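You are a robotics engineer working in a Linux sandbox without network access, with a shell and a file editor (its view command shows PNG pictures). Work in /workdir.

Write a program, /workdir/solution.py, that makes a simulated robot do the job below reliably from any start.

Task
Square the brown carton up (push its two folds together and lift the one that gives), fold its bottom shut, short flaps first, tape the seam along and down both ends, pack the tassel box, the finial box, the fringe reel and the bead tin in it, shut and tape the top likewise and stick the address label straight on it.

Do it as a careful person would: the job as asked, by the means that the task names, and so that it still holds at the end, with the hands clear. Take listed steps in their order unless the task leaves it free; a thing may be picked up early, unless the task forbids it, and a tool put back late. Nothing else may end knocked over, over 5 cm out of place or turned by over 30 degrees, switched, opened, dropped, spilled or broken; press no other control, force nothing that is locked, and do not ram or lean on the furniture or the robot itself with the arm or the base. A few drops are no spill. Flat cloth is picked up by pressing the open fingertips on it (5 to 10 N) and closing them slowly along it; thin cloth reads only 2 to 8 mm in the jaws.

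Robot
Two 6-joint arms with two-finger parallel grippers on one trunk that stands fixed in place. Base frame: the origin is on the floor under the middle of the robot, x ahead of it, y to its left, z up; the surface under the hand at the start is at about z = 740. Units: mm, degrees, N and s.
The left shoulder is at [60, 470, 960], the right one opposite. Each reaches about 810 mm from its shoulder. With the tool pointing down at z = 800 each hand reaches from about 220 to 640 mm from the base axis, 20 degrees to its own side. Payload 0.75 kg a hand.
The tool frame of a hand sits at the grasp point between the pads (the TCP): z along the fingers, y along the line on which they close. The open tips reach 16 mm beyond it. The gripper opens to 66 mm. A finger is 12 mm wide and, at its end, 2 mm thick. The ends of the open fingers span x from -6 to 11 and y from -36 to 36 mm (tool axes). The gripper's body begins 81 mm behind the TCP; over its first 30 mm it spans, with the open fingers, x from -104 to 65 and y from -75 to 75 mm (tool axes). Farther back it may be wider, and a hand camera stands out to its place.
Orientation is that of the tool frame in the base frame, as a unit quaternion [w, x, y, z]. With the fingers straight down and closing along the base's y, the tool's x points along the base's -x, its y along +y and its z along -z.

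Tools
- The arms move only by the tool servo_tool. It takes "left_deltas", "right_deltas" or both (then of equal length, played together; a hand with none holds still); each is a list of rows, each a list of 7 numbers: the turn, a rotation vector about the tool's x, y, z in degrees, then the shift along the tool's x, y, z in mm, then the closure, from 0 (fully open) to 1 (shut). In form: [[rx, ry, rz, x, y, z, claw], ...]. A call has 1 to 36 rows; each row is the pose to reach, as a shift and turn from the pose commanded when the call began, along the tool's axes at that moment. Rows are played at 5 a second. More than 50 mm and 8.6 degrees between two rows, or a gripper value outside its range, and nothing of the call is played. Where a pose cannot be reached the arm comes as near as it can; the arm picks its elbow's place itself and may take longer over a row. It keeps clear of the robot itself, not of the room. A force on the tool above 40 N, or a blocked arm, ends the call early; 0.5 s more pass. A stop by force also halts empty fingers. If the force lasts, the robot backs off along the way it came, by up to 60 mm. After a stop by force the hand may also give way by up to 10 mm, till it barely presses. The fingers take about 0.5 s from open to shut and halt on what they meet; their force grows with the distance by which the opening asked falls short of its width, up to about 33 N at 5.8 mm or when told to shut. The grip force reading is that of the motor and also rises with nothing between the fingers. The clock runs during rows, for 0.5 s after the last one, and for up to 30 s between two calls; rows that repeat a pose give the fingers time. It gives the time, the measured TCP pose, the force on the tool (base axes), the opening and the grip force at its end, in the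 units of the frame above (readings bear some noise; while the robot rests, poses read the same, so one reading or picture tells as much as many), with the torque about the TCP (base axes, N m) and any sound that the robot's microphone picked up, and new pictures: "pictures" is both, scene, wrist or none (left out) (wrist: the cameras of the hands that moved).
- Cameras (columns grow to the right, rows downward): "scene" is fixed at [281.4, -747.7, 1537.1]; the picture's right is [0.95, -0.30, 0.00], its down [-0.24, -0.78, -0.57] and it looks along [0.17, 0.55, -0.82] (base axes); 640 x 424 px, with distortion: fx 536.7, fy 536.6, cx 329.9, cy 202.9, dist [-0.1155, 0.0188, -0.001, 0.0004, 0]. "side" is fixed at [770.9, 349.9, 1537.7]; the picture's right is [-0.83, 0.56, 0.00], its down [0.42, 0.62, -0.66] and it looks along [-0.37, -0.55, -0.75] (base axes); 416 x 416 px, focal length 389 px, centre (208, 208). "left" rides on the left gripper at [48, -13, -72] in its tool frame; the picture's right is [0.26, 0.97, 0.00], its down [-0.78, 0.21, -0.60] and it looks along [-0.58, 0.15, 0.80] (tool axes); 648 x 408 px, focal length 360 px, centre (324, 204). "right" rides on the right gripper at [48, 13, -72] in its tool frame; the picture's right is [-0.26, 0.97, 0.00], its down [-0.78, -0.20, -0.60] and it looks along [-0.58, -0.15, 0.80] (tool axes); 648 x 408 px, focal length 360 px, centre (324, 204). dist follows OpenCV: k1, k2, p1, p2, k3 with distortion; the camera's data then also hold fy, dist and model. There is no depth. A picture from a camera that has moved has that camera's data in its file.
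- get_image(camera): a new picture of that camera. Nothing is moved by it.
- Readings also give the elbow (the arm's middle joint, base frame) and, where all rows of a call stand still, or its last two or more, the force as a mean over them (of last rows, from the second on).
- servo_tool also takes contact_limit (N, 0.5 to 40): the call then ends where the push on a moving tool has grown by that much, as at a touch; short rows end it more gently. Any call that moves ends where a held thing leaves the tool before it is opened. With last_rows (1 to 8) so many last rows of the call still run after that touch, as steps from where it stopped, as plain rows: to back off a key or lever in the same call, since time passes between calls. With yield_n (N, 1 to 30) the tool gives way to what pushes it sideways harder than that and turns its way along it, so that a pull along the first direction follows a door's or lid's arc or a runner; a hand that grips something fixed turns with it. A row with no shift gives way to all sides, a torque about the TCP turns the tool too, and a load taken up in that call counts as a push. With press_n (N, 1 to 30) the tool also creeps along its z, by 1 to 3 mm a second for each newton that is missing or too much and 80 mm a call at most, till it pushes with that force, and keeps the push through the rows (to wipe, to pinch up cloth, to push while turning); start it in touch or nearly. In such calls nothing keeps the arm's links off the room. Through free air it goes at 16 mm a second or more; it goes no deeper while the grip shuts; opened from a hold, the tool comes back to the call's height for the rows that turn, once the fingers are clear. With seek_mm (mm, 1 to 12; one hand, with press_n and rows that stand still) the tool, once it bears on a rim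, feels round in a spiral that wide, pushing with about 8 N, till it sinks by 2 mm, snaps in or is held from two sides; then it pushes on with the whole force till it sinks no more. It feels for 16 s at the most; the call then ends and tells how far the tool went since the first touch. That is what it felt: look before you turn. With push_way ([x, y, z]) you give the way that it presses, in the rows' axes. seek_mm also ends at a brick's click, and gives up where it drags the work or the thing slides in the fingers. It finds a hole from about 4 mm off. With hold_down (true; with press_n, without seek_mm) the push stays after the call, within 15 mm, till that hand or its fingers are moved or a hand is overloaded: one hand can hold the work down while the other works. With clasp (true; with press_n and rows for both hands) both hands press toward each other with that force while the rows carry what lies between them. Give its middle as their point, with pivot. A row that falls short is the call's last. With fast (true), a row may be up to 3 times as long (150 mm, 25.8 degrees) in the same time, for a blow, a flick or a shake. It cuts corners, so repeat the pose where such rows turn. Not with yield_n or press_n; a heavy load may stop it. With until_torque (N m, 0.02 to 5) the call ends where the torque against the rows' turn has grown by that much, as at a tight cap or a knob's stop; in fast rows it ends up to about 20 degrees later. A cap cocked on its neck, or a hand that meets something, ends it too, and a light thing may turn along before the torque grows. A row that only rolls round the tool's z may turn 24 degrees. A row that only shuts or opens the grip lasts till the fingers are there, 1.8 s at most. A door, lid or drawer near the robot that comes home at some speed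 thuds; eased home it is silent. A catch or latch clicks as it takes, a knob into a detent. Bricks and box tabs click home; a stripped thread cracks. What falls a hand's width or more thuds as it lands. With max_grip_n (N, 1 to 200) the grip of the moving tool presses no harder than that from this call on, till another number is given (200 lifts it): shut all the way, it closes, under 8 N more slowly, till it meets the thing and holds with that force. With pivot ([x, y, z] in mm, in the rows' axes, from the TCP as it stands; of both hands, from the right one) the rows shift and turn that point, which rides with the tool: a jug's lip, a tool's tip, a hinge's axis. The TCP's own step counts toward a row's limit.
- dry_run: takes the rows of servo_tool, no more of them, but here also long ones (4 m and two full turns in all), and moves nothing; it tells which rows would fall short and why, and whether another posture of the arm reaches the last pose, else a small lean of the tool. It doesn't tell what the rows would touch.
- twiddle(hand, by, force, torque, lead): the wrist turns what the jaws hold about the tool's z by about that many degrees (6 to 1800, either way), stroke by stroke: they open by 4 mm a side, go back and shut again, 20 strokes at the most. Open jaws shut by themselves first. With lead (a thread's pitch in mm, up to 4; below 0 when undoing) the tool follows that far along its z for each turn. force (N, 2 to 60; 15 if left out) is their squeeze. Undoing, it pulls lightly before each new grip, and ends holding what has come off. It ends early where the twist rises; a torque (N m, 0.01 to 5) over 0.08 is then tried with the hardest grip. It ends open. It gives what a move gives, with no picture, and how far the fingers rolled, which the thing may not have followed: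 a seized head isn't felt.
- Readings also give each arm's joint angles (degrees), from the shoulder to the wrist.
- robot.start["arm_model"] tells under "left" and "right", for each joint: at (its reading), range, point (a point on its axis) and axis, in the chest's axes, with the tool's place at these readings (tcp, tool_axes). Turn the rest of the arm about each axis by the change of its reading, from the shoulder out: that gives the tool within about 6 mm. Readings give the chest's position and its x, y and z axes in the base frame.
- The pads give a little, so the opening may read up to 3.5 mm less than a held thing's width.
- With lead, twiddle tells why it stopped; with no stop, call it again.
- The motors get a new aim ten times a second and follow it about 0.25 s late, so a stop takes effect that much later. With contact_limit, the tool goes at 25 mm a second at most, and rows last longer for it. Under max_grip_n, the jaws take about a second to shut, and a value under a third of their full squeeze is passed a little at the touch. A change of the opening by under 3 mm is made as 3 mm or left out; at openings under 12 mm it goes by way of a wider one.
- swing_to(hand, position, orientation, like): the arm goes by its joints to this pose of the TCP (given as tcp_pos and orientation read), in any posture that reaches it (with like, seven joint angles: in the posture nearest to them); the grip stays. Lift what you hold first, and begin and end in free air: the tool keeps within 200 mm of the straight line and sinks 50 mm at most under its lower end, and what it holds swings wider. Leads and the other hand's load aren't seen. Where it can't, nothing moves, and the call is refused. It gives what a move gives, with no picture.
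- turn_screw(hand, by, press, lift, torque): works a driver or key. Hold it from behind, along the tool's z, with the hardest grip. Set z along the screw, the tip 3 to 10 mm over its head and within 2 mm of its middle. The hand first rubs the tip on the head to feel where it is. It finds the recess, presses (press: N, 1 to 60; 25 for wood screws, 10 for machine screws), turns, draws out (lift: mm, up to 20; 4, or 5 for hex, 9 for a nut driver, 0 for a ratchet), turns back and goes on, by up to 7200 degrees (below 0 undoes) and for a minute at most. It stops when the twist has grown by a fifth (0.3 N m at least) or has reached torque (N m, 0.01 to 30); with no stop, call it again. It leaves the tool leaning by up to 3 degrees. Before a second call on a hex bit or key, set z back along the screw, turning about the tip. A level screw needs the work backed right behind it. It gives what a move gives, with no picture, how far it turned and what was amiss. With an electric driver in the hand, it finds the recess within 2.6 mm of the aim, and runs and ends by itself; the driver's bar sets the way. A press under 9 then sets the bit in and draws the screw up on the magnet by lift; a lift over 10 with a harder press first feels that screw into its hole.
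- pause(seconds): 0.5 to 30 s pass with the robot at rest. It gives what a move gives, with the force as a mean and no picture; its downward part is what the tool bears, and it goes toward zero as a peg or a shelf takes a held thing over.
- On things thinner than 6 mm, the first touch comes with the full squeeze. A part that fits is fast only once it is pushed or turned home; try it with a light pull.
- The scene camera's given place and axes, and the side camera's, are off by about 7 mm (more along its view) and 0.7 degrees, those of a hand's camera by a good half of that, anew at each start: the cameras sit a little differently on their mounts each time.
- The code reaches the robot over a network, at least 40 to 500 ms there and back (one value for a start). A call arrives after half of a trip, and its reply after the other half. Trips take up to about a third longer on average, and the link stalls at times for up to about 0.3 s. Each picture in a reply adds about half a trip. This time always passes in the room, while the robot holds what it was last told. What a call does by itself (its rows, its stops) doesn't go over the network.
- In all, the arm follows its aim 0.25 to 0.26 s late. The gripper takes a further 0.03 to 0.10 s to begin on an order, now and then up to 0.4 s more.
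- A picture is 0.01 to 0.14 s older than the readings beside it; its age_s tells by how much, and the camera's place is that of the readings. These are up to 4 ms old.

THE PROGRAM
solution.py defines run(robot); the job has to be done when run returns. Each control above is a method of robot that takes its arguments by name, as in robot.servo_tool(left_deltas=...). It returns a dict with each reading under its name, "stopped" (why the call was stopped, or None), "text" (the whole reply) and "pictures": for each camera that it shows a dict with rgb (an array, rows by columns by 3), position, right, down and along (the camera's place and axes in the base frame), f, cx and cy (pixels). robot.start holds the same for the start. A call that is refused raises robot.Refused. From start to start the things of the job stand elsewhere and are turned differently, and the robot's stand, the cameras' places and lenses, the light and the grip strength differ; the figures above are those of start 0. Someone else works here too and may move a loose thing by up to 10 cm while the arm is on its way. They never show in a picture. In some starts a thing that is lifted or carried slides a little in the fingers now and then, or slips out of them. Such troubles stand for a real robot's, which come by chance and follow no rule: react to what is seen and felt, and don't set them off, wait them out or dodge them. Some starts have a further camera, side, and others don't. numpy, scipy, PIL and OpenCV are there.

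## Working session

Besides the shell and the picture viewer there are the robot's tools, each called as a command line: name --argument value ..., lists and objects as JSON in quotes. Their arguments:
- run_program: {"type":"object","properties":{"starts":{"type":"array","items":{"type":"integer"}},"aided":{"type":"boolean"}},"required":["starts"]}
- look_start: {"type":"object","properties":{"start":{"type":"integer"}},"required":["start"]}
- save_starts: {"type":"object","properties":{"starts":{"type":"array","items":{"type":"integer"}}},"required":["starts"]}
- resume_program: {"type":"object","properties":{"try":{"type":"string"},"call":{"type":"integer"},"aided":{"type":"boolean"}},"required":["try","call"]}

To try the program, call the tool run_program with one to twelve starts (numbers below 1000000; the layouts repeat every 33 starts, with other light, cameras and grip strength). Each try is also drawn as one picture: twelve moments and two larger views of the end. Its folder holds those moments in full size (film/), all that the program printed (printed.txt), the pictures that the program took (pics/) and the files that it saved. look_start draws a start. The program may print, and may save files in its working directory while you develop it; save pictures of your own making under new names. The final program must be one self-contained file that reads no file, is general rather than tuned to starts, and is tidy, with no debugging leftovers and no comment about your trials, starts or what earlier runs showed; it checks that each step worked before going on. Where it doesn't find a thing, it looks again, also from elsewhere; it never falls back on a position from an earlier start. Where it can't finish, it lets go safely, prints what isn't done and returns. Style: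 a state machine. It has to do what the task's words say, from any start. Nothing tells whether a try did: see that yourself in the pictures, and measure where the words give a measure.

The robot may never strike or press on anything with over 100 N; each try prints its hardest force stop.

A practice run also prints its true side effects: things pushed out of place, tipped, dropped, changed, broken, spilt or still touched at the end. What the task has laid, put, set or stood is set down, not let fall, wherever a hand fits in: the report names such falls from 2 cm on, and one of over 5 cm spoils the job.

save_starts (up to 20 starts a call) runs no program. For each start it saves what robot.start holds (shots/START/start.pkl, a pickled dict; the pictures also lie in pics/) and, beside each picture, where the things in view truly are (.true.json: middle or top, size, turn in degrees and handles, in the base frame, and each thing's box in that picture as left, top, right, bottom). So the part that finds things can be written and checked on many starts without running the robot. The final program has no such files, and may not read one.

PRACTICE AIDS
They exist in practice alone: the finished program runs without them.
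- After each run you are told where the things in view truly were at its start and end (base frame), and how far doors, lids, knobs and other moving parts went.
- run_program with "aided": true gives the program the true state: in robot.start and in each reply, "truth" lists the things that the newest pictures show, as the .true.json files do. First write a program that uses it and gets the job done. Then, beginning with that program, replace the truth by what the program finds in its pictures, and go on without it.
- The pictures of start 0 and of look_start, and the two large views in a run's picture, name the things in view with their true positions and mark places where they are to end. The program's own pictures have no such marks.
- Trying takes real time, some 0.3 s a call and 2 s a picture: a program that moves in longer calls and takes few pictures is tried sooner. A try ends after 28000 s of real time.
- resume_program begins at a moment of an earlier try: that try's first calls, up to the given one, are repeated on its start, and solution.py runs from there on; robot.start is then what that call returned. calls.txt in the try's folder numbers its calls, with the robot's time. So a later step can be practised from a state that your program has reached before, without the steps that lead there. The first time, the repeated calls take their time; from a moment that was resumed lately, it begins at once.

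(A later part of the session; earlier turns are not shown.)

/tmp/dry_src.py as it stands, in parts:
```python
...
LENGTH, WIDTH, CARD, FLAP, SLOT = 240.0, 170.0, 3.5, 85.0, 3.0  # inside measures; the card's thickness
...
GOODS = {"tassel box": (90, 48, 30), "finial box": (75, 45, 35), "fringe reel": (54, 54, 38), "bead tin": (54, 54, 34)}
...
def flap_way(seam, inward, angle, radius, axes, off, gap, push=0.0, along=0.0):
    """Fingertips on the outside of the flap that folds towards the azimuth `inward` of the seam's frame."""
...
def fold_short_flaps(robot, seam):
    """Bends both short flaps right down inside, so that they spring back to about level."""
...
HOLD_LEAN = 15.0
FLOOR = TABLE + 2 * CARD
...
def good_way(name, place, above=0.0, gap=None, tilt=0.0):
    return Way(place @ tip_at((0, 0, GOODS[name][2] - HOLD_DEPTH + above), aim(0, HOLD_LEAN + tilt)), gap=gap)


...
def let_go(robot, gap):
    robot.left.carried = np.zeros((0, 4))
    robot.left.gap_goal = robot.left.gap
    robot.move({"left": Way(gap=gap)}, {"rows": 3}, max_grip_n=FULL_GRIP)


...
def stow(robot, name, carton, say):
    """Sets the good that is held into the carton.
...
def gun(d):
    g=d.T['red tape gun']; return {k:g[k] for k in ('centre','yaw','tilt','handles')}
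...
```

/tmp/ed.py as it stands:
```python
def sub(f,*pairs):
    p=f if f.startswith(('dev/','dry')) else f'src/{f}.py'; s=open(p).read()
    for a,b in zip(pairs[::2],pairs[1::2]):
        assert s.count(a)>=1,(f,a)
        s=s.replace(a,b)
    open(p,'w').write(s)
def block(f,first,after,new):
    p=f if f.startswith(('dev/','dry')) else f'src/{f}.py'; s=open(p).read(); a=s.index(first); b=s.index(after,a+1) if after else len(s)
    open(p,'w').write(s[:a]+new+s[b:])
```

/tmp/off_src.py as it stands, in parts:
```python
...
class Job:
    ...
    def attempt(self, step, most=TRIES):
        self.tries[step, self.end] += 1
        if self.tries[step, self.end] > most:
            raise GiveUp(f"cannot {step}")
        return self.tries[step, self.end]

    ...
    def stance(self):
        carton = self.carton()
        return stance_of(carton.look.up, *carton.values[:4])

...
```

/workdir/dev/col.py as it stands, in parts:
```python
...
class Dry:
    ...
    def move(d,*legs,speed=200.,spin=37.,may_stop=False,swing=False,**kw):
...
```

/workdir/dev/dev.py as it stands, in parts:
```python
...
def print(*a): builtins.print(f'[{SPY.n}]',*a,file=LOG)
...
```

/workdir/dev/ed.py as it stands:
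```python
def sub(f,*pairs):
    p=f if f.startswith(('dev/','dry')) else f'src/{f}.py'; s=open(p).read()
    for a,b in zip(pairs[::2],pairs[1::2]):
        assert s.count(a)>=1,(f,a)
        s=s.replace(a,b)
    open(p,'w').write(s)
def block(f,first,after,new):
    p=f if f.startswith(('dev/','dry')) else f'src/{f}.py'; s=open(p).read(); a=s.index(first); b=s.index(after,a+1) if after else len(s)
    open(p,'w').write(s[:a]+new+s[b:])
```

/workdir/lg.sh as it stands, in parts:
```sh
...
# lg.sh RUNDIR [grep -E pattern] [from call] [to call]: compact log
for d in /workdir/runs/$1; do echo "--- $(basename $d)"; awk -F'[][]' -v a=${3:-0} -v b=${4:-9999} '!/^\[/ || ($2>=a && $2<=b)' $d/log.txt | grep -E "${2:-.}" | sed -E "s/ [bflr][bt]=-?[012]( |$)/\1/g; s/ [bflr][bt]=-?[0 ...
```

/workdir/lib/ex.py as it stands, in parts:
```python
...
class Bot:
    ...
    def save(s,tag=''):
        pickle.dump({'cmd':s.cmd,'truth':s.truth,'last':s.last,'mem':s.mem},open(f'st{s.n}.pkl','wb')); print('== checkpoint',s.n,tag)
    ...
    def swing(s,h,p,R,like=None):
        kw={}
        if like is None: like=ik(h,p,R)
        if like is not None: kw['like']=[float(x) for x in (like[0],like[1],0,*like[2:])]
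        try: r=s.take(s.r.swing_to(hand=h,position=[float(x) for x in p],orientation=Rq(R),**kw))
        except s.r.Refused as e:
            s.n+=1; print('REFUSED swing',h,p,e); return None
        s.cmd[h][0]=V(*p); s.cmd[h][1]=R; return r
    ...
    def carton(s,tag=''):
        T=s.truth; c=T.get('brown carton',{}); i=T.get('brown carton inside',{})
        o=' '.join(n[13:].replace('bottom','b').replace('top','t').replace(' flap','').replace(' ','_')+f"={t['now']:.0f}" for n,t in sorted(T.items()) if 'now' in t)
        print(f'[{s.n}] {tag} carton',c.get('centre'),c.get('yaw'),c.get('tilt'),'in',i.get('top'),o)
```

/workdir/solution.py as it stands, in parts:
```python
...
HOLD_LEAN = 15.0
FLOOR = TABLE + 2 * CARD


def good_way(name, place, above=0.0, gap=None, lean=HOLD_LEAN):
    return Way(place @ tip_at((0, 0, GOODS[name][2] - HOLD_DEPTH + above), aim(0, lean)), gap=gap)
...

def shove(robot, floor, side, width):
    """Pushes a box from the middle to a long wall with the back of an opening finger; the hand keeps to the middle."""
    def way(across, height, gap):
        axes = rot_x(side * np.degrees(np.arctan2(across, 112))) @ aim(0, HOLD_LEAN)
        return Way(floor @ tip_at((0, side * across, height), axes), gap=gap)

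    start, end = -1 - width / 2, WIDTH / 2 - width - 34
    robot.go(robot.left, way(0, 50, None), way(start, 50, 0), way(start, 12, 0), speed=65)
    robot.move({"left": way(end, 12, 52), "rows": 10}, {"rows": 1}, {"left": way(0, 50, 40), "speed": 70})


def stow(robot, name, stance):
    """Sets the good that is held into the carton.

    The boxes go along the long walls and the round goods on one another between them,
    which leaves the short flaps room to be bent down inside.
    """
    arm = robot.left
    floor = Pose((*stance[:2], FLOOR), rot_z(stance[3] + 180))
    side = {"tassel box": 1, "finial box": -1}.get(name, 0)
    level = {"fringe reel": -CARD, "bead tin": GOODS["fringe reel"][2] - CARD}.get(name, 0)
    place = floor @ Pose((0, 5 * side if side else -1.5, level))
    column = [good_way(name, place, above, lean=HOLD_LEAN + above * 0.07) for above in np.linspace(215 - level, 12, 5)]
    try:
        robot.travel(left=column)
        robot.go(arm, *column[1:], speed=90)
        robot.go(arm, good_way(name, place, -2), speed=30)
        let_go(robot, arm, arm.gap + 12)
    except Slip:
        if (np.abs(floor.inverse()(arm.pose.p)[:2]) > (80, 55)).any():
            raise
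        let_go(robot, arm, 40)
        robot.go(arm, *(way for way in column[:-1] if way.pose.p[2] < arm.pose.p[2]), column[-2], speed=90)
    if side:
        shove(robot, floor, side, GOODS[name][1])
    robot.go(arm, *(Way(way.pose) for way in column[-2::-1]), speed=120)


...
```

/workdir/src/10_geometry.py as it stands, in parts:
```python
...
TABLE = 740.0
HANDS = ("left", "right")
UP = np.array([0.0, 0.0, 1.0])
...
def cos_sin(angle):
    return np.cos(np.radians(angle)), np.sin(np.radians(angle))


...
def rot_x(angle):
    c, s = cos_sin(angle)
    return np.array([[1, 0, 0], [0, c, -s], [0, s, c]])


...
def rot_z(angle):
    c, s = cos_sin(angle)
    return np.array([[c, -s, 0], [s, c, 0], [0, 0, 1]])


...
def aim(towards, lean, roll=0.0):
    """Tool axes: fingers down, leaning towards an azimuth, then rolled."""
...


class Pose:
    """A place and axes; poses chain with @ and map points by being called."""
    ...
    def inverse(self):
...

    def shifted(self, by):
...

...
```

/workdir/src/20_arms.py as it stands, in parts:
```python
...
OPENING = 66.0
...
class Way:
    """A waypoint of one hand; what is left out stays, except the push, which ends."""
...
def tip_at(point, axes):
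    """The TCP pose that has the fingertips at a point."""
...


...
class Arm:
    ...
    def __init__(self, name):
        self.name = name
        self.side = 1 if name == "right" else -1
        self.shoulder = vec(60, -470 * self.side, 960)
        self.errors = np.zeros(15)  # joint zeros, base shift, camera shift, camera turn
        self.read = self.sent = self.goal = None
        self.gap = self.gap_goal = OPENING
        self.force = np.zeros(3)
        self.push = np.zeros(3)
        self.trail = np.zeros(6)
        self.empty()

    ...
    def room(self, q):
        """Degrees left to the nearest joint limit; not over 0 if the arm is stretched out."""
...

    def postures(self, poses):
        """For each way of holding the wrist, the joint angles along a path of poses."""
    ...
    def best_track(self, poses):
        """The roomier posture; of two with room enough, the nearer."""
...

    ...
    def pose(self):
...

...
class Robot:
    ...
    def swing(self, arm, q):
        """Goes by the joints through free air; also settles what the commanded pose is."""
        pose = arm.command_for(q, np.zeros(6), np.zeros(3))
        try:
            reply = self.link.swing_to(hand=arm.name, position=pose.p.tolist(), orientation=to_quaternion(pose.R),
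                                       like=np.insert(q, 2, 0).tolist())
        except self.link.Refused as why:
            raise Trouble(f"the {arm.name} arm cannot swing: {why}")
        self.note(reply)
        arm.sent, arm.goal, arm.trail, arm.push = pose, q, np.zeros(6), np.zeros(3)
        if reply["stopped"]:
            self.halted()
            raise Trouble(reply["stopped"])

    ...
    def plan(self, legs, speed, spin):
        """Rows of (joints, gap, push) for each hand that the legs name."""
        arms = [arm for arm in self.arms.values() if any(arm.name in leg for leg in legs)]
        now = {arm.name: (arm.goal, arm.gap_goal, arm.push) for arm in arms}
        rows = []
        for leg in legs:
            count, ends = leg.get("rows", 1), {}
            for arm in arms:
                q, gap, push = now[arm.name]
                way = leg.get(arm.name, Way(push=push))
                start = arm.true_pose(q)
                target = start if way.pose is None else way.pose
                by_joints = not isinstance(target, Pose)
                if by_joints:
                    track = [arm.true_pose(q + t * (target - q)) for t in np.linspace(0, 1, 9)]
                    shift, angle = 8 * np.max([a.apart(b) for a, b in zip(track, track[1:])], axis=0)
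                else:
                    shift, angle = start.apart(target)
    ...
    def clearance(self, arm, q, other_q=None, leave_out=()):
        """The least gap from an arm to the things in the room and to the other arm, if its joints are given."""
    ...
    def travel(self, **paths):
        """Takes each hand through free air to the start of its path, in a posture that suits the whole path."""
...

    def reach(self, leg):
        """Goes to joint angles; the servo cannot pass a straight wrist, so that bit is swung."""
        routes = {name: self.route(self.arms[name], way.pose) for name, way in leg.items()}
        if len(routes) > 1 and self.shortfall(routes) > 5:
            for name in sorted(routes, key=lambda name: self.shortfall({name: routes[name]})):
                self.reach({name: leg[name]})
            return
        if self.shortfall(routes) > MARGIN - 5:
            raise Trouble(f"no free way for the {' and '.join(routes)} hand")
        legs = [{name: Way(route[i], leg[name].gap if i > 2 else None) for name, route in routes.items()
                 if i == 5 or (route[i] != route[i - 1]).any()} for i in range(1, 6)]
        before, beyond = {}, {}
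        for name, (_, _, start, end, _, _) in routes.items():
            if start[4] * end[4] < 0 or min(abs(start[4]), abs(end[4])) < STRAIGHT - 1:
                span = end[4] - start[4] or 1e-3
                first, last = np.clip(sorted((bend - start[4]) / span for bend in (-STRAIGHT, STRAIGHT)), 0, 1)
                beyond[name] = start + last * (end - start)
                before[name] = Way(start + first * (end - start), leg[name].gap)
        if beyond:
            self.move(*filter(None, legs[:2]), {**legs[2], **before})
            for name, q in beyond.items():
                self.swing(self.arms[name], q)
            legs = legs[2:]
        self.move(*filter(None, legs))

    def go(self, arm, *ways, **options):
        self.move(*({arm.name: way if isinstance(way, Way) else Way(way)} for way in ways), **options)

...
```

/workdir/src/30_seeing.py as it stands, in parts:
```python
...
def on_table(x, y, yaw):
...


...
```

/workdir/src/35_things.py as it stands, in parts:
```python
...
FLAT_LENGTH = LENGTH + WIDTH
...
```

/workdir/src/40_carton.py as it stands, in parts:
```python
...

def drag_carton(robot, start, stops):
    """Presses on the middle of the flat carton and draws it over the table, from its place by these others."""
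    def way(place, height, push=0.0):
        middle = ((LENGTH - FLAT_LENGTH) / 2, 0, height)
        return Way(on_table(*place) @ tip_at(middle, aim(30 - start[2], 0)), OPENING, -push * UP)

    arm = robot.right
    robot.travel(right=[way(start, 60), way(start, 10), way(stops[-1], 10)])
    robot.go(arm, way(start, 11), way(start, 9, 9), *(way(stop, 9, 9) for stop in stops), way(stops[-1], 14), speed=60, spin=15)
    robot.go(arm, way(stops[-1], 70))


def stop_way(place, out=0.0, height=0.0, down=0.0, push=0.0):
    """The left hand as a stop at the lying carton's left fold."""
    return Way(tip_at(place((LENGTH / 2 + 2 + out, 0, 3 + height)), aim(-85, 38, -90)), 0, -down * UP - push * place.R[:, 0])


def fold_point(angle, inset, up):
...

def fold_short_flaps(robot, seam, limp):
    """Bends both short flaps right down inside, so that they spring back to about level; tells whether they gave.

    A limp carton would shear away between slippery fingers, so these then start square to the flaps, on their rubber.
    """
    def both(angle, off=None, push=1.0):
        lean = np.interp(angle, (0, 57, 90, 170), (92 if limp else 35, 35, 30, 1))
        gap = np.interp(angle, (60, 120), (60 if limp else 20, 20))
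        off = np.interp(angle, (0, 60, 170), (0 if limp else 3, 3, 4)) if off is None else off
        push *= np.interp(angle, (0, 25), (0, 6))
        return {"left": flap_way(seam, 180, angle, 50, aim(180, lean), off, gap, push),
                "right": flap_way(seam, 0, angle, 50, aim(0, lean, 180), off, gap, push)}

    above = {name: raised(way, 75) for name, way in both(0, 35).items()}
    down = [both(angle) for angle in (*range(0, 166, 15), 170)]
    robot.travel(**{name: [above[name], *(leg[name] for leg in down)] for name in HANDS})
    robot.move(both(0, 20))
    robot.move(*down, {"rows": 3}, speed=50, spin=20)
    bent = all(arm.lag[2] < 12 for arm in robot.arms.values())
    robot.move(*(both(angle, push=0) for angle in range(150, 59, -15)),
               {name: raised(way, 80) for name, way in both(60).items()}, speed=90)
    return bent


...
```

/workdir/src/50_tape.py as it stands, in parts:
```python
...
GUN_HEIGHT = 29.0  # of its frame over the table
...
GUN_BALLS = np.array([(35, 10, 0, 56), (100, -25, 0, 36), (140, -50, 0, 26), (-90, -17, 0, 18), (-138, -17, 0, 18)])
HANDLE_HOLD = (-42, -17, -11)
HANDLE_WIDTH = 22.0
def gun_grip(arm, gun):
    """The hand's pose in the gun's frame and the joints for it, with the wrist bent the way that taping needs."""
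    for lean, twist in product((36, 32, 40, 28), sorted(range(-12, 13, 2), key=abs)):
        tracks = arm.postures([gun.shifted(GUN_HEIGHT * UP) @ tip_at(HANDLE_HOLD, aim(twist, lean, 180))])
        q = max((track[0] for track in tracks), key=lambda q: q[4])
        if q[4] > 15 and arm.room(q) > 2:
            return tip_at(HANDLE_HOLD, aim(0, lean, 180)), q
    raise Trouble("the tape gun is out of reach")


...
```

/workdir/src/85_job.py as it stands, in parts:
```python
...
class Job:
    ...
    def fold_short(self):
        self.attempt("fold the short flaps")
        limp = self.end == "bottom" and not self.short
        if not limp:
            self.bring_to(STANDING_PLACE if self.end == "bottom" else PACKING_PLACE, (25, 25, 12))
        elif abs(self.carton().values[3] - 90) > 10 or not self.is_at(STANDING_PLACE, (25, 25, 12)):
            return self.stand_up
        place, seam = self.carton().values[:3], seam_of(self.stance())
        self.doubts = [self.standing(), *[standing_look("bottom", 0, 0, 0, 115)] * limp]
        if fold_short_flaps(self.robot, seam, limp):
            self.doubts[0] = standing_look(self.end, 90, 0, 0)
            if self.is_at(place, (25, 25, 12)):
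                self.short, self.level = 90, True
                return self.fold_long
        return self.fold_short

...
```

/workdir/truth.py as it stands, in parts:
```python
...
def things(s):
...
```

```bash
cd /workdir && d=$(ls -d runs/*_start19 | tail -1); cat $d/log.txt | sed -E "s/[]['(){},]//g; s/  */ /g" | cut -c1-220; ls $d/pics | grep png | tr '\n' ' '
```

```text
113 resumed 063_start19 113
116 see tape gun 448.2 -523.9 4.5 off 6.3 -1. -0.1 cpu0.0 
124 -36 36 -2: -36.2 -2.4 F5 -8: -36.2 -8.2 F5 -14: -36.8 -14.2 F6 -20: -34. -17.2 F14 push: -32.8 -17.4 F16 440.0 -531.0 769.0 0
133 -36 40 -2: -35.3 -1.8 F6 -8: -36.4 -8.2 F5 -14: -36.3 -15.3 F5 -20: -33.8 -17.9 F13 push: -31.9 -17.7 F16 442.0 -531.0 769.0 0
142 -36 44 -2: -36. -2.6 F6 -8: -35.6 -7.7 F6 -14: -34.9 -14.6 F7 -20: -33.7 -19.5 F7 push: -33.8 -19.9 F12 443.0 -531.0 769.0 0
151 -42 44 -2: -40.7 -2.8 F6 -8: -41.5 -8.8 F6 -14: -41.8 -14.5 F6 -20: -42.4 -20.1 F10 push: -42.4 -20.2 F13 443.0 -531.0 769.0 0
160 -42 48 -2: -43. -3.2 F6 -8: -42.9 -9.2 F6 -14: -43.8 -15.2 F7 -20: -43.2 -19.9 F14 push: -42.6 -19.9 F14 442.0 -532.0 770.0 2
141_side.png 144_right.png 152_scene.png 153_side.png 161_scene.png 162_side.png 170_scene.png 171_side.png 179_scene.png 180_side.png 188_scene.png 189_side.png 
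```

```bash
cd /workdir && python3 -c "
from PIL import Image
d='runs/066_start18/pics/'
a=Image.open(d+'124_scene.png'); b=Image.open(d+'125_side.png'); c=Image.open(d+'137_left.png'); e=Image.open(d+'138_right.png'); print(a.size,b.size)
im=Image.new('RGB',(1300,900)); im.paste(a,(0,0)); im.paste(b,(660,0)); im.paste(c,(0,490)); im.paste(e,(650,490)); im.save('v/a.png')"
```

```text
(640, 424) (416, 416)
```

View /workdir/v/a.png

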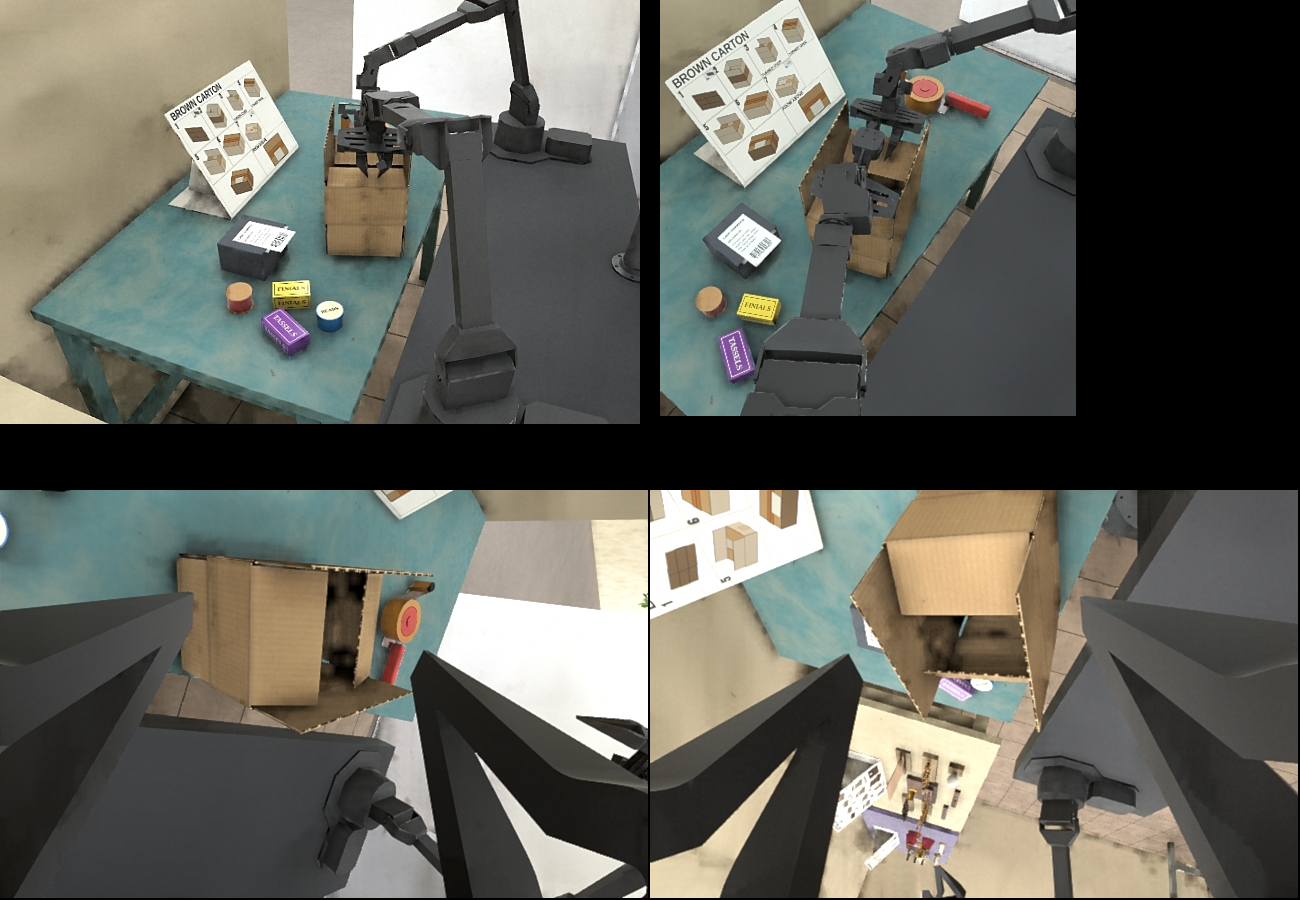

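```bash
cd /workdir && python3 -c "
from PIL import Image
d='runs/066_start18/pics/'
a=Image.open(d+'124_scene.png'); b=Image.open(d+'125_side.png'); c=Image.open(d+'133_scene.png')
im=Image.new('RGB',(1500,600)); im.paste(a.crop((315,80,425,212)).resize((500,600),Image.LANCZOS),(0,0)); im.paste(b.crop((130,90,280,270)).resize((500,600),Image.LANCZOS),(500,0)); im.paste(c.crop((315,80,425,212)).resize((500,600),Image.LANCZOS),(1000,0)); im.save('v/a.png')"
```

```text
(no output)
```

View /workdir/v/a.png

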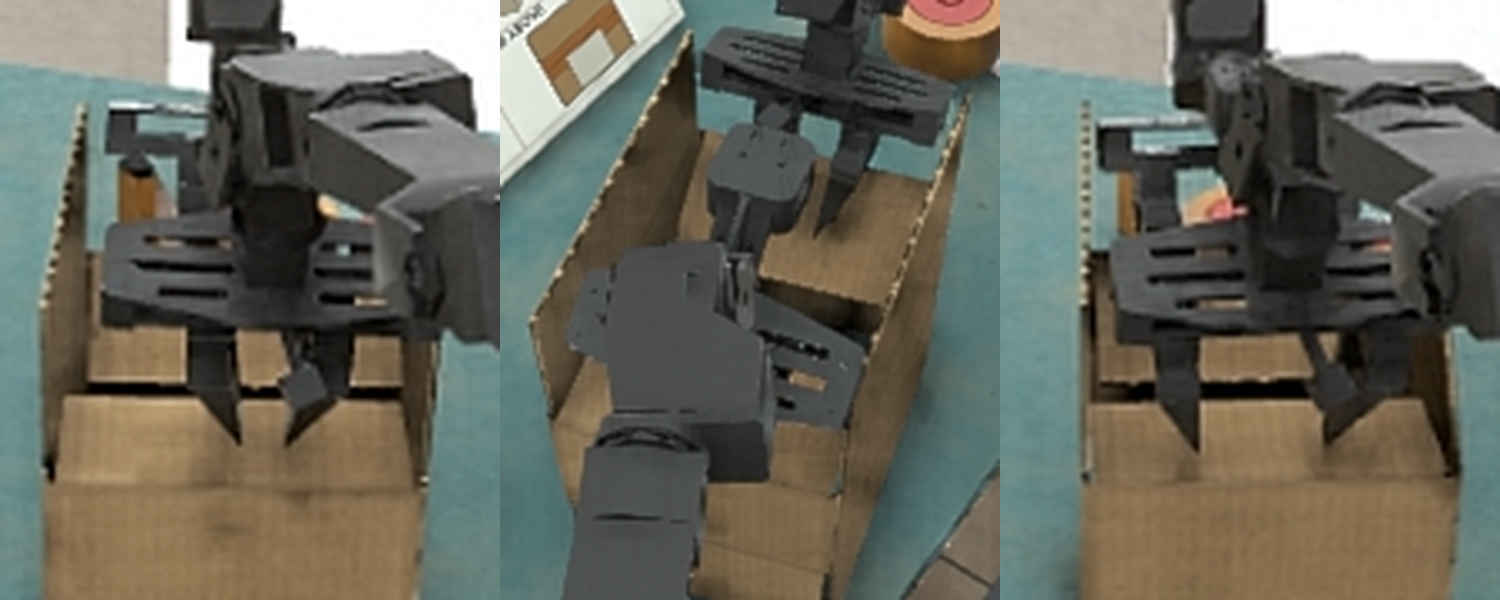

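```bash
cd /workdir
cat src/80_places.py; cat dry.py; cat dryall.sh; cat src/38_survey.py | sed -n 1,45p
```

```text
# ---------------------------------------------------------------- where the work is done
# A place is x, y and yaw. A zone is a patch of the table in the frame of a place.

STANDING_PLACE = vec(368, -82, 105)  # near enough for the left hand to bend a short flap in
PACKING_PLACE = vec(360, -72, 122)  # near enough for it to reach the floor


def zone(x, y, length, width):
    return block((x, y, 0), (length, width, 0))


FOOT = zone(0, 0, LENGTH + 2 * CARD, WIDTH + 2 * CARD)
FLAT_FOOT = zone((LENGTH - FLAT_LENGTH) / 2, 0, FLAT_LENGTH, 2 * (LONG_HINGE + FLAP))
OPENING_ZONES = (FLAT_FOOT, zone(145, 0, 50, 272), zone(200, 10, 165, 80), zone(-315, 0, 50, 40))
STOP_CAMERA_ZONE = zone(195, -55, 50, 100)
TURNING_ZONES = (zone(0, 0, 247, 250), zone(0, 0, 600, 110))
CLOSING_ZONES = (FOOT, zone(195, -118, 110, 90), zone(-195, 118, 110, 90))
PACKING_ZONE = zone(0, 0, 247 + 110, 177 + 110)


def area(*outlines):
    """The cells of the map that lie within convex outlines."""
    return covered(MAP.shape[:2], [(points[:, :2] - MAP[0, 0, :2]) / CELL for points in outlines])


def zones_at(place, *zones):
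    return [on_table(*place)(patch) for patch in zones]


def swept(patch, places):
    """The outlines that a zone sweeps on its way from place to place."""
    return [np.vstack([on_table(*place)(patch) for place in np.linspace(a, b, 4)]) for a, b in zip(places, places[1:])]


def room_round(taken):
    """How far each cell lies from those that are taken; below 0 within them."""
    outside, inside = (cv2.distanceTransform(np.uint8(mask), cv2.DIST_L2, 5) for mask in (~taken, taken))
    return CELL * (outside - inside)


def table_in(shots, things):
    """The cells of the map that belong to the table's top."""
    _, share = tint_maps(shots, TABLE, ("table",), things)
    patches = cv2.morphologyEx(np.uint8(share > 0.6), cv2.MORPH_OPEN, np.ones((7, 7), np.uint8))
    _, labels = cv2.connectedComponents(patches)
    sizes = np.bincount(labels.ravel())
    return area(MAP[(labels > 0) & (sizes[labels] > sizes[1:].max() / 5)])


class Plan:
    """Places for the carton that keep it and the hands off the things that stay."""

    def __init__(self, scene):
        self.scene = scene
        edges = [scene.robot.things[name].distance(MAP.reshape(-1, 3) + (TABLE + 70) * UP) < 0 for name in ("platform", "leaflet")]
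        standing = area(*scene["label"].parts(), *scene["tape gun"].parts())
        self.room = room_round(standing | np.any(edges, axis=0).reshape(standing.shape))
        self.closing = self.choose((392, -160, 131), (380, 392, 404), range(-180, -134, 5), CLOSING_ZONES)
        self.turning = self.choose((388, -150, 100), (368, 378, 388, 400), range(-240, -89, 10), TURNING_ZONES)
        self.opening = scene["carton"].values[:3].copy()
        self.drag = []

    def clearance(self, outlines):
        return self.room[area(*outlines)].min()

    def choose(self, wish, xs, ys, zones):
        return max((vec(x, y, wish[2]) for x, y in product(xs, ys)),
                   key=lambda place: min(self.clearance(zones_at(place, *zones)), 20) - np.linalg.norm(place - wish) / 12)

    def choose_opening(self):
        """Where the flat carton is squared up, and the places on its way there."""
        def worth(place):
            reach = left.room(left.joints_for(stop_way(on_table(*place)).pose))
            free = self.clearance(zones_at(place, *OPENING_ZONES, STOP_CAMERA_ZONE))
            return min(free, 3 * (reach - 14), 440 - place[0], place[1] + 260, -40 - place[1], 20)

        left, now = self.scene.robot.left, self.scene["carton"].values[:3].copy()
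        places = product(range(370, 421, 10), range(-250, -49, 10), (now[2], 88, 96, 104))
        best = max((vec(*place) for place in places), key=lambda place: worth(place) - np.linalg.norm((place - now) * (1, 1, 8)) / 100)
        self.opening, self.drag = now, []
        if worth(now) < worth(best) - 12:
            corners = (best, vec(best[0], *now[1:]), vec(now[0], best[1], now[2]), vec(*best[:2], now[2]))
            corner = max(corners, key=lambda corner: min(self.clearance(swept(FLAT_FOOT, (now, corner, best))), 10))
            self.opening, self.drag = best, [corner, best]

    def claimed(self):
        """The cells that the carton and the hands on it will need."""
        return area(*swept(FLAT_FOOT, (self.scene["carton"].values[:3], *self.drag)),
                    *zones_at(self.opening, *OPENING_ZONES), *zones_at(self.turning, *TURNING_ZONES[1:]),
                    *swept(FOOT, (self.opening, STANDING_PLACE, self.closing, self.turning, PACKING_PLACE, self.closing)),
                    *zones_at(PACKING_PLACE, PACKING_ZONE))

    def in_the_way(self):
        """The goods that lie where the work will be, from left to right."""
        claimed = self.claimed()
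        names = [name for name in GOODS if name in self.scene.things and claimed[area(*self.scene[name].parts())].any()]
        return sorted(names, key=lambda name: -self.scene[name].values[1])

    def parking(self, name, start, table, arm):
        """A free place for a good within the left hand's easy reach, with room for the fingers on either side."""
        robot, (length, width, _) = self.scene.robot, GOODS[name]
        things = area(*(part for thing in self.scene.others(name) for part in thing.parts()))
        rooms = [room_round(things) - 12, room_round(~table) - 5, self.room - 25]
        if arm is robot.left:
            rooms.append(room_round(self.claimed()) + 5)
        near, far, off = (np.linalg.norm(MAP[..., :2] - point[:2], axis=2)
                          for point in (robot.left.shoulder, arm.shoulder, start))
        options = []
        for yaw in range(-90, 90, 15):
            foot = covered((49, 49), [on_table(0, 0, yaw)(zone(0, 0, *size))[:, :2] / CELL + 24
                                      for size in ((0.9 * length, width), (20, width + 25))])
            worth = np.min([cv2.erode(np.float32(np.min(rooms, axis=0)), np.uint8(foot)), near - 230, 570 - near, 590 - far,
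                            MAP[..., 0] - 285], axis=0)
            _, most, _, (column, row) = cv2.minMaxLoc(np.minimum(worth, 15) - off / 60)
            askew = abs(wrap(yaw - azimuth(MAP[row, column] - arm.shoulder), 180))
            options.append((most - askew / 20, vec(*MAP[row, column, :2], yaw)))
        return max(options, key=lambda option: option[0])[1]
# dry.py [starts..] : the whole job offline, kinematic, with the truth for vision; prints the least clearances of each step
import sys
exec(open('/workdir/dev/off.py').read()); exec(open('/workdir/dev/col.py').read())
from truth import things
TABLES=pickle.load(open('/workdir/dev/tables.pkl','rb'))
def layout(s):
    T=things(s)
    for f in sorted(glob.glob(f'/workdir/runs/*_start{s}/survey.pkl'))[-1:]: T={**T,**pickle.load(open(f,'rb'))[1]}
    for f in sorted(glob.glob(f'/workdir/runs/*_start{s}/truth0.pkl'))[-1:]: T={**T,**pickle.load(open(f,'rb'))}
    L={n:vec(*T[t]['centre'][:2],wrap(T[t]['yaw']+{'carton':180,'label':90}.get(n,0))) for n,t in TN.items() if t in T}
    L.setdefault('carton',vec(L['label'][0]-100,L['label'][1]-250,90))
    L.setdefault('tape gun',vec(*on_table(*L['carton'])((-400,-30,0))[:2],5))
    return L
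LIMIT=8; VERBOSE='-v' in sys.argv
def dry(s):
    g=globals(); L=layout(s); job=Job(FakeLink(s)); r=job.robot; d=Dry(r); g['D']=d; d.scene=job.scene; out=[]
    g['snap']=lambda *a:type('S',(),{'shows':lambda *a:True})(); g['is_shut']=lambda *a:True; g['tape_share']=lambda *a:1; g['locate']=lambda sh,l,o,e:Thing(l[0],*e); g['print']=lambda *a:0 if 'askew' in a[0] else __builtins__.print(*a)
    g['calibrate']=lambda *a:{n:Thing(LOOKS[n],*v) for n,v in L.items()}
    def table(*a):
        if s in TABLES: return TABLES[s]
        P=np.array(list(L.values())); x=max(185,min(290,P[1:,0].min()-45)); return (MAP[...,0]>x)&(MAP[...,1]<max(P[:,1].max()+130,300))
    g['table_in']=table
    job.scene.see=lambda name,shots,looks=None:(looks and job.scene.note(name,Thing(looks[0],*job.scene[name].values[:3]))) or True
    def watch(fn,skip=(),grip=None):
        meth=fn in('hover','pick','put'); f=ORIG.setdefault(fn,getattr(Hold,fn) if meth else g[fn])
        def w(*a,**k):
            old=d.skip; nm=a[0].name if meth else a[1] if fn=='stow' else ''; d.skip=set(skip)|{nm}
            if fn=='pick': d.grip=GOODS[nm][1]
            if fn=='take_gun': d.grip=22
            f0=len(d.frames)
            try: res=f(*a,**k)
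            finally:
                t=d.take(LIMIT); d.skip=old
                if t or VERBOSE: out.append(f'{fn} {nm[:4]}@{f0}-{len(d.frames)} {t}')
            if fn=='take_gun': d.gun=res
            if fn in('put','stow','return_gun'): d.grip=None
            if fn=='put': parks.append((nm[:4],a[0].arm.name[0],int(a[0].lean),*a[1].p[:2].round().astype(int).tolist()))
            if fn=='drag_carton': parks.append(('drag',*np.round(a[2][-1]).astype(int).tolist()))
            return res
        setattr(Hold,fn,w) if meth else g.__setitem__(fn,w)
    parks=[]
    for fn in ('look_from','hover','pick','put','hover_over_gun','return_gun'): watch(fn)
    for fn in ('drag_carton','start_folds','square_carton','turn_carton','slide_carton','fold_short_flaps','fold_long_flaps','tape_seam','stow','stick_label'): watch(fn,['carton'])
    watch('take_gun',['tape gun']); watch('take_label',['label'])
    job.recover=lambda:(_ for _ in ()).throw(SystemExit)
    t0=time.time()
    try: job.run()
    except SystemExit: pass
    p=job.plan
    print(f'#{s} {"" if d.rows>2500 else "INCOMPLETE"} {d.rows/5:.0f}s {d.calls}c cpu{time.time()-t0:.0f} open',p.opening.round(),'E',p.closing[:2],'turn',p.turning[:2],parks)
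    for o in out: print('     ',o)
    sys.stdout.flush(); return job,d
ORIG={}
if __name__=='__main__':
    A=sys.argv[1:]; idx=[int(a[1:]) for a in A if a[0]=='@']
    for s in [int(a) for a in A if a.isdigit()]: job,d=dry(s)
    if idx: draw([d.frames[i] for i in idx])
#!/bin/bash
cd /workdir; (python3 dry.py 0 1 2 3 4 5 6 7 8 9 10 11 > /tmp/d1.txt 2>&1 &  python3 dry.py 12 13 14 15 16 17 18 19 20 21 22 > /tmp/d2.txt 2>&1; wait); cat /tmp/d1.txt /tmp/d2.txt | sed "s/[(),']//g; s/ l 15//g; s/  */ /g" | cut -c1-200
# ---------------------------------------------------------------- looking round

SURVEY = (  # for the left and the right camera: its place, the spot on the table that it looks at, its roll
    (((280, 230, 1300), (390, 0), 120), ((450, -510, 1300), (430, -400), -120)),
    (((280, 240, 1260), (370, 180), 90), ((330, -250, 1300), (510, -170), -120)),
    (((400, 20, 1010), (490, -110), 90), ((500, -380, 1180), (390, -110), -120)),
    (((490, 160, 1020), (410, -10), 120), ((390, -370, 1040), (490, -310), -150)),
    (((250, 320, 1000), (470, -100), -150), ((490, -200, 1010), (440, -120), 30)),
    (((350, 50, 1050), (450, 90), -120), ((270, -620, 1010), (400, -180), -120)),
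    (((440, 340, 990), (450, -120), 150), ((250, -140, 990), (450, -230), 60)))
LOOKOUTS = {"left": ((330, 290), (540, 230), (340, 60), (540, 20), (400, -130)),
            "right": ((540, -640), (420, -520), (520, -330), (400, -130))}  # spots that are searched from above


def snap(robot, arm):
    other = robot.other(arm)
    return Shot(arm, robot.link.get_image(camera=arm.name)["pictures"][arm.name], other.balls(other.read))


def look_from(robot, **poses):
    robot.travel(**{name: [Way(pose, OPENING)] for name, pose in poses.items()})
    return [snap(robot, robot.arms[name]) for name in poses]


def stand_by(robot, arm):
    """Takes a hand out of the other one's way, unless it is high up on its own side."""
    _, y, z = arm.aimed.p
    if -arm.side * y < 280 or z < 950:
        robot.travel(**{arm.name: [Way(tip_at((340, -380 * arm.side, 1000), aim(20 * arm.side, 15)), OPENING)]})


def look_round(robot):
    """Pictures from many postures, taken well over whatever stands on the table."""
    robot.things["unseen"] = Solid(Pose(TABLE * UP), block((500, 0, 40), (800, 1800, 90)))
    shots = []
    for pair in SURVEY:
        shots += look_from(robot, **{name: view(robot.arms[name], eye, (*target, TABLE), roll)
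                                     for name, (eye, target, roll) in zip(HANDS, pair)})
    del robot.things["unseen"]
    return shots


def best_view(robot, arm, eye, target):
    """Of the hand's poses with the camera at the eye, the one that suits the arm."""
    def worth(pose):
```

```bash
cd /workdir && cat > /tmp/e.py <<'EOF'
exec(open('dev/ed.py').read())
block('40_carton','def drag_carton','def stop_way','''def drag_carton(robot, start, stops):
    """Presses on the flat carton and draws it over the table, from its place by these others; turning it takes both hands."""
    def leg(place, height, push=0.0):
        spot = (-200 if turning else (LENGTH - FLAT_LENGTH) / 2, 0, height)
        ways = {"right": Way(on_table(*place) @ tip_at(spot, aim(30 - start[2], 0)), OPENING, -push * UP),
                "left": stop_way(on_table(*place), -30, height - 3, push)}
        return {name: ways[name] for name in HANDS if turning or name == "right"}

    left, end = robot.left, stops[-1]
    q = left.best_track([stop_way(on_table(*start), -30).pose])[0]
    turning = abs(end[2] - start[2]) > 3 and min(left.room(q), robot.clearance(left, q, leave_out=("carton", "table"))) > 5
    robot.travel(**{name: [leg(place, height)[name] for place, height in ((start, 60), (start, 10), (end, 10))] for name in leg(start, 0)})
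    robot.move(leg(start, 11), leg(start, 9, 9), *(leg(stop, 9, 9) for stop in stops), leg(end, 14), speed=60, spin=15)
    robot.move(leg(end, 70))


''')
sub('40_carton','''def fold_short_flaps(robot, seam, limp):''','''def fold_short_flaps(robot, seam, limp, across):''',
'''    A limp carton would shear away between slippery fingers, so these then start square to the flaps, on their rubber.
''','''    A limp carton would shear away between slippery fingers, so these then start square to the flaps, on their rubber.
    The hands only just pass between the long flaps; they keep `across` from the middle.
''',
'''        gap = np.interp(angle, (60, 120), (60 if limp else 20, 20))
''','',
'''        return {"left": flap_way(seam, 180, angle, 50, aim(180, lean), off, gap, push),
                "right": flap_way(seam, 0, angle, 50, aim(0, lean, 180), off, gap, push)}
''','''        return {"left": flap_way(seam @ Pose((0, across, 0)), 180, angle, 50, aim(180, lean), off, 60, push),
                "right": flap_way(seam @ Pose((0, across, 0)), 0, angle, 50, aim(0, lean, 180), off, 60, push)}
''')
sub('85_job','''        self.attempt("fold the short flaps")
''','''        tries = self.attempt("fold the short flaps", 5)
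''','fold_short_flaps(self.robot, seam, limp)','fold_short_flaps(self.robot, seam, limp, (0, -5, 5)[(tries - 1) % 3])')
sub('50_tape','HANDLE_HOLD = (-42, -17, -11)','GUN_GRIP = Pose((0, 0, 0)) if 0 else None\nXXX')
s=open('src/50_tape.py').read().replace('GUN_GRIP = Pose((0, 0, 0)) if 0 else None\nXXX','HANDLE_HOLD, HANDLE_LEAN = (-34, -17, -15), 48.0  # the hand\'s body then lies on the handle, so that the nose cannot droop')
open('src/50_tape.py','w').write(s)
sub('50_tape','''    for lean, twist in product((36, 32, 40, 28), sorted(range(-12, 13, 2), key=abs)):
        tracks = arm.postures([gun.shifted(GUN_HEIGHT * UP) @ tip_at(HANDLE_HOLD, aim(twist, lean, 180))])''','''    for twist in sorted(range(-12, 13, 2), key=abs):
        tracks = arm.postures([gun.shifted(GUN_HEIGHT * UP) @ tip_at(HANDLE_HOLD, aim(twist, HANDLE_LEAN, 180))])''','aim(0, lean, 180)), q','aim(0, HANDLE_LEAN, 180)), q')
block('60_goods','def shove',None,'''def stow(robot, name, stance):
    """Sets the good that is held into the carton.

    A box on either side and a round good on each box leave the short flaps room to be bent down inside.
    The hand is nearly as wide as the carton, so it keeps to the middle and tilts the good to its side.
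    """
    def way(above):
        return good_way(name, place.shifted(above * UP), lean=HOLD_LEAN + above * 0.07)

    arm, (side, under) = robot.left, STOWAGE[name]
    floor = Pose((*stance[:2], FLOOR), rot_z(stance[3] + 180))
    level = (GOODS[under][2] if under else 0) + GOODS[name][1] / 2 * cos_sin(STOW_TILT)[1]
    place = floor @ Pose((0, side * STOW_ACROSS, level), rot_x(side * STOW_TILT))
    column = [way(above) for above in np.linspace(215 - level, 12, 5)]
    try:
        robot.travel(left=column)
        robot.go(arm, *column[1:], speed=90)
        robot.go(arm, way(-2), speed=30)
        let_go(robot, arm, arm.gap + 14)
    except Slip:
        if (np.abs(floor.inverse()(arm.pose.p)[:2]) > (80, 55)).any():
            raise
        let_go(robot, arm, 40)
        column = [way for way in column if way.pose.p[2] > arm.pose.p[2] - 5]
    robot.go(arm, *column[::-1], speed=120)
''')
sub('60_goods','FLOOR = TABLE + 2 * CARD\n','''FLOOR = TABLE + 2 * CARD
STOWAGE = {"tassel box": (1, None), "finial box": (-1, None), "fringe reel": (1, "tassel box"), "bead tin": (-1, "finial box")}
STOW_ACROSS, STOW_TILT = 37.0, 18.0
''')
sub('20_arms','''        self.read = self.sent = self.goal = None
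''','''        self.read = self.sent = self.goal = None
        self.astray = False  # the servo has fallen short, so that `sent` is not quite what it holds to
''','''        arm.sent, arm.goal, arm.trail, arm.push = pose, q, np.zeros(6), np.zeros(3)
''','''        arm.sent, arm.goal, arm.trail, arm.push, arm.astray = pose, q, np.zeros(6), np.zeros(3), False
''','''            for arm in arms:
                if arm.gap < arm.held - 13:''','''            for arm in arms:
                arm.astray |= f"{arm.name} hand out of reach" in reply["text"]
                if arm.gap < arm.held - 13:''','''        self.move(*filter(None, legs))
''','''        self.move(*filter(None, legs))
        for arm in (self.arms[name] for name in leg if self.arms[name].astray):
            self.swing(arm, arm.goal)
''')
EOF
python3 /tmp/e.py && grep -h "out of reach" runs/06*/log.txt | cut -c1-140 | sed 's/^\[[0-9]*\]//' | sort | uniq -c | sort -rn | head; cat dev/col.py | head -70; python3 dry.py 2 19
```

```text
      4     ! ['stow'] ["left hand out of reach, approached as far as the arm can: row 1 (row 1: the arm can't take that pose from this posture
      1     ! ['slide_carton'] ['right hand out of reach, approached as far as the arm can: row 13 (row 13: joint 2 at its end (1 is at the sho
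      1     ! ['slide_carton'] ['right hand out of reach, approached as far as the arm can: row 10 (row 10: joint 5 at its end (1 is at the sho
# ---------------------------------------------------------------- offline kinematic robot with a fine clearance model
from scipy.spatial import cKDTree
import pickle
def _box(lo,hi,step=12):
    ax=[np.linspace(a,b,max(2,int(np.ceil((b-a)/step))+1)) for a,b in zip(lo,hi)]
    g=np.stack(np.meshgrid(*ax,indexing='ij'),-1); m=np.zeros(g.shape[:3],bool); m[[0,-1]]=1; m[:,[0,-1]]=1; m[:,:,[0,-1]]=1
    return g[m]
_BODY={'rail':_box((-22,-75,-111),(22,75,-81)),'d405':_box((-104,-24,-135),(-25,24,-81)),'cam':_box((22,-35,-105),(65,35,-62)),'motor':_box((-25,-30,-200),(30,30,-111),20)}
def hand_points(gap):
    P=dict(_BODY); f=[]
    for z in np.linspace(16,-81,14):
        t=(16-z)/97
        for s in (1,-1):
            for x in np.linspace(-6-14*t,6+14*t,3):
                for y in (gap/2,gap/2+2+20*t): f.append((x,s*y,z))
    P['finger']=np.array(f)
    return P
_RING=np.array([heading(a) for a in range(0,360,45)])*30
def arm_points(arm,q):
    ax,pts,tool=arm.chain(q+arm.errors[:6])
    return np.vstack([(np.linspace(a,b,12)[:,None]+_RING@axes_zy(b-a,ax[1]).T).reshape(-1,3) for a,b in ((pts[1],pts[2]),(pts[2],pts[3]))])+arm.errors[6:9]
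def gun_points():
    a=np.radians(np.arange(0,360,15)); ring=lambda x,y,r,zs:np.array([(x+r*np.cos(t),y+r*np.sin(t),z) for t in a for z in zs])
    return np.vstack([ring(35,10,54,(-25,0,25)),ring(141.5,-50.5,12,(-25,0,25)),_box((-153,-28,-15),(-30,-6,15)),_box((0,-55,-27),(135,-22,-25))])
class FakeLink:
    class Refused(Exception): pass
    def __init__(s,n=18): s.start=pickle.load(open(f'/workdir/shots/{n}/start.pkl','rb'))
from scipy.spatial import ConvexHull
class Hulls:
    def __init__(s,parts): s.eq=[ConvexHull(p).equations for p in parts]
    def distance(s,P): return np.min([(P@e[:,:3].T+e[:,3]).max(1) for e in s.eq],axis=0)
class Dry:
    "makes a Robot kinematic; worst holds the least measures since the last take()"
    def __init__(d,r,fine=True):
        d.r=r; d.worst={}; d.rows=0; d.calls=0; d.skip=set(); d.frames=[]; d.fine=fine; d.gun=None; d.grip=None
        r.move=d.move; r.swing=lambda a,q:d.move({a.name:Way(q)},swing=True)
    def low(d,k,v):
        if v<d.worst.get(k,1e9): d.worst[k]=v
    def move(d,*legs,speed=200.,spin=37.,may_stop=False,swing=False,**kw):
        r=d.r; arms,rows=r.plan(legs,speed,spin); assert spin<=39 and speed<=220
        for i,row in enumerate(rows):
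            for a in arms:
                d.low('jerk'+a.name[0],40-np.abs(row[a.name][0]-a.goal).max())
                a.goal,a.gap_goal,a.push=row[a.name]; a.read=a.goal; a.gap=max(a.gap_goal,d.grip or 0) if d.grip else a.gap_goal; d.low('room'+a.name[0],a.room(a.goal))
                if not swing: d.low('j5'+a.name[0],abs(a.goal[4])+2)
            if not d.fine: continue
            cl={}
            for a in r.arms.values():
                T=a.aimed; cl[a.name]={k:T(v) for k,v in hand_points(a.gap).items()}; cl[a.name]['arm']=arm_points(a,a.goal)
                if a.load[0] and d.gun: cl[a.name]['gun']=T(d.gun.inverse()(gun_points()))
                if a not in arms: continue
                for k,P in cl[a.name].items():
                    for n,s in r.things.items():
                        if n in d.skip or (k in('finger','gun') and n in('table','carton')): continue
                        x=s.distance(P).min()
                        if x<8 and n in ('tape gun','fringe reel','bead tin') and hasattr(d,'scene'): x=max(x,Hulls(d.scene[n].parts() if n!='bead tin' else [d.scene[n].place(drum((0,0,17),(54,54,34)))]).distance(P).min())
                        d.low(f'{a.name[0]}.{k}/{n}',x+3*(n=='table'))
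            d.low('l/r',cKDTree(np.vstack(list(cl['left'].values()))).query(np.vstack(list(cl['right'].values())),distance_upper_bound=30)[0].min())
        d.rows+=len(rows)+3; d.calls+=(len(rows)+35)//36
        d.frames.append(({a.name:(a,a.goal,a.gap_goal) for a in r.arms.values()},dict(r.things)))
        return {'stopped':None}
    def take(d,limit=8):
        w,d.worst=d.worst,{}
        return ' '.join(f'{k}:{v:.0f}' for k,v in sorted(w.items(),key=lambda kv:kv[1]) if v<limit)
def draw(frames,out='/workdir/v/a.png',centre=(400,-50,900),scale=0.62):
    views=[np.array([[0,-1,0],[-1,0,0.]]),np.array([[0,-1,0],[0,0,-1.]]),np.array([[1,0,0],[0,0,-1.]])]; cols=[]
    for arms,O in frames:
        col=[]
        for V in views:
            im=np.full((330,400,3),255,np.uint8); pr=lambda P:((np.asarray(P)-centre)@V.T*scale+(200,165)).round().astype(int)
#2  666s 230c cpu19 open [ 380. -180.  104.] E [ 392. -160.] turn [ 388. -150.] [('bead', 'l', 15, 338, 190), ('fini', 'l', 15, 438, 212), ('tass', 'l', 15, 478, 292), ('drag', 380, -180, 104)]
      hover_over_gun @82-84 roomr:4
      take_gun @84-87 roomr:4 r.d405/table:5
      return_gun @102-107 roomr:4 r.d405/table:5
      turn_carton @115-117 l.d405/bead tin:3
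      slide_carton @118-120 l.cam/label:2
      hover_over_gun @182-184 roomr:4
      take_gun @184-187 roomr:4 r.d405/table:5
      return_gun @202-207 roomr:4 r.d405/table:5
#19  641s 223c cpu18 open [ 414. -144.  110.] E [ 392. -155.] turn [ 388. -150.] [('tass', 'l', 15, 395, 285), ('frin', 'l', 15, 365, 195)]
      take_gun @74-77 r.d405/table:5
      return_gun @92-97 r.d405/table:5
      turn_carton @105-107 r.d405/tape gun:0
      take_gun @174-177 r.d405/table:5
      return_gun @192-197 r.d405/table:5
```

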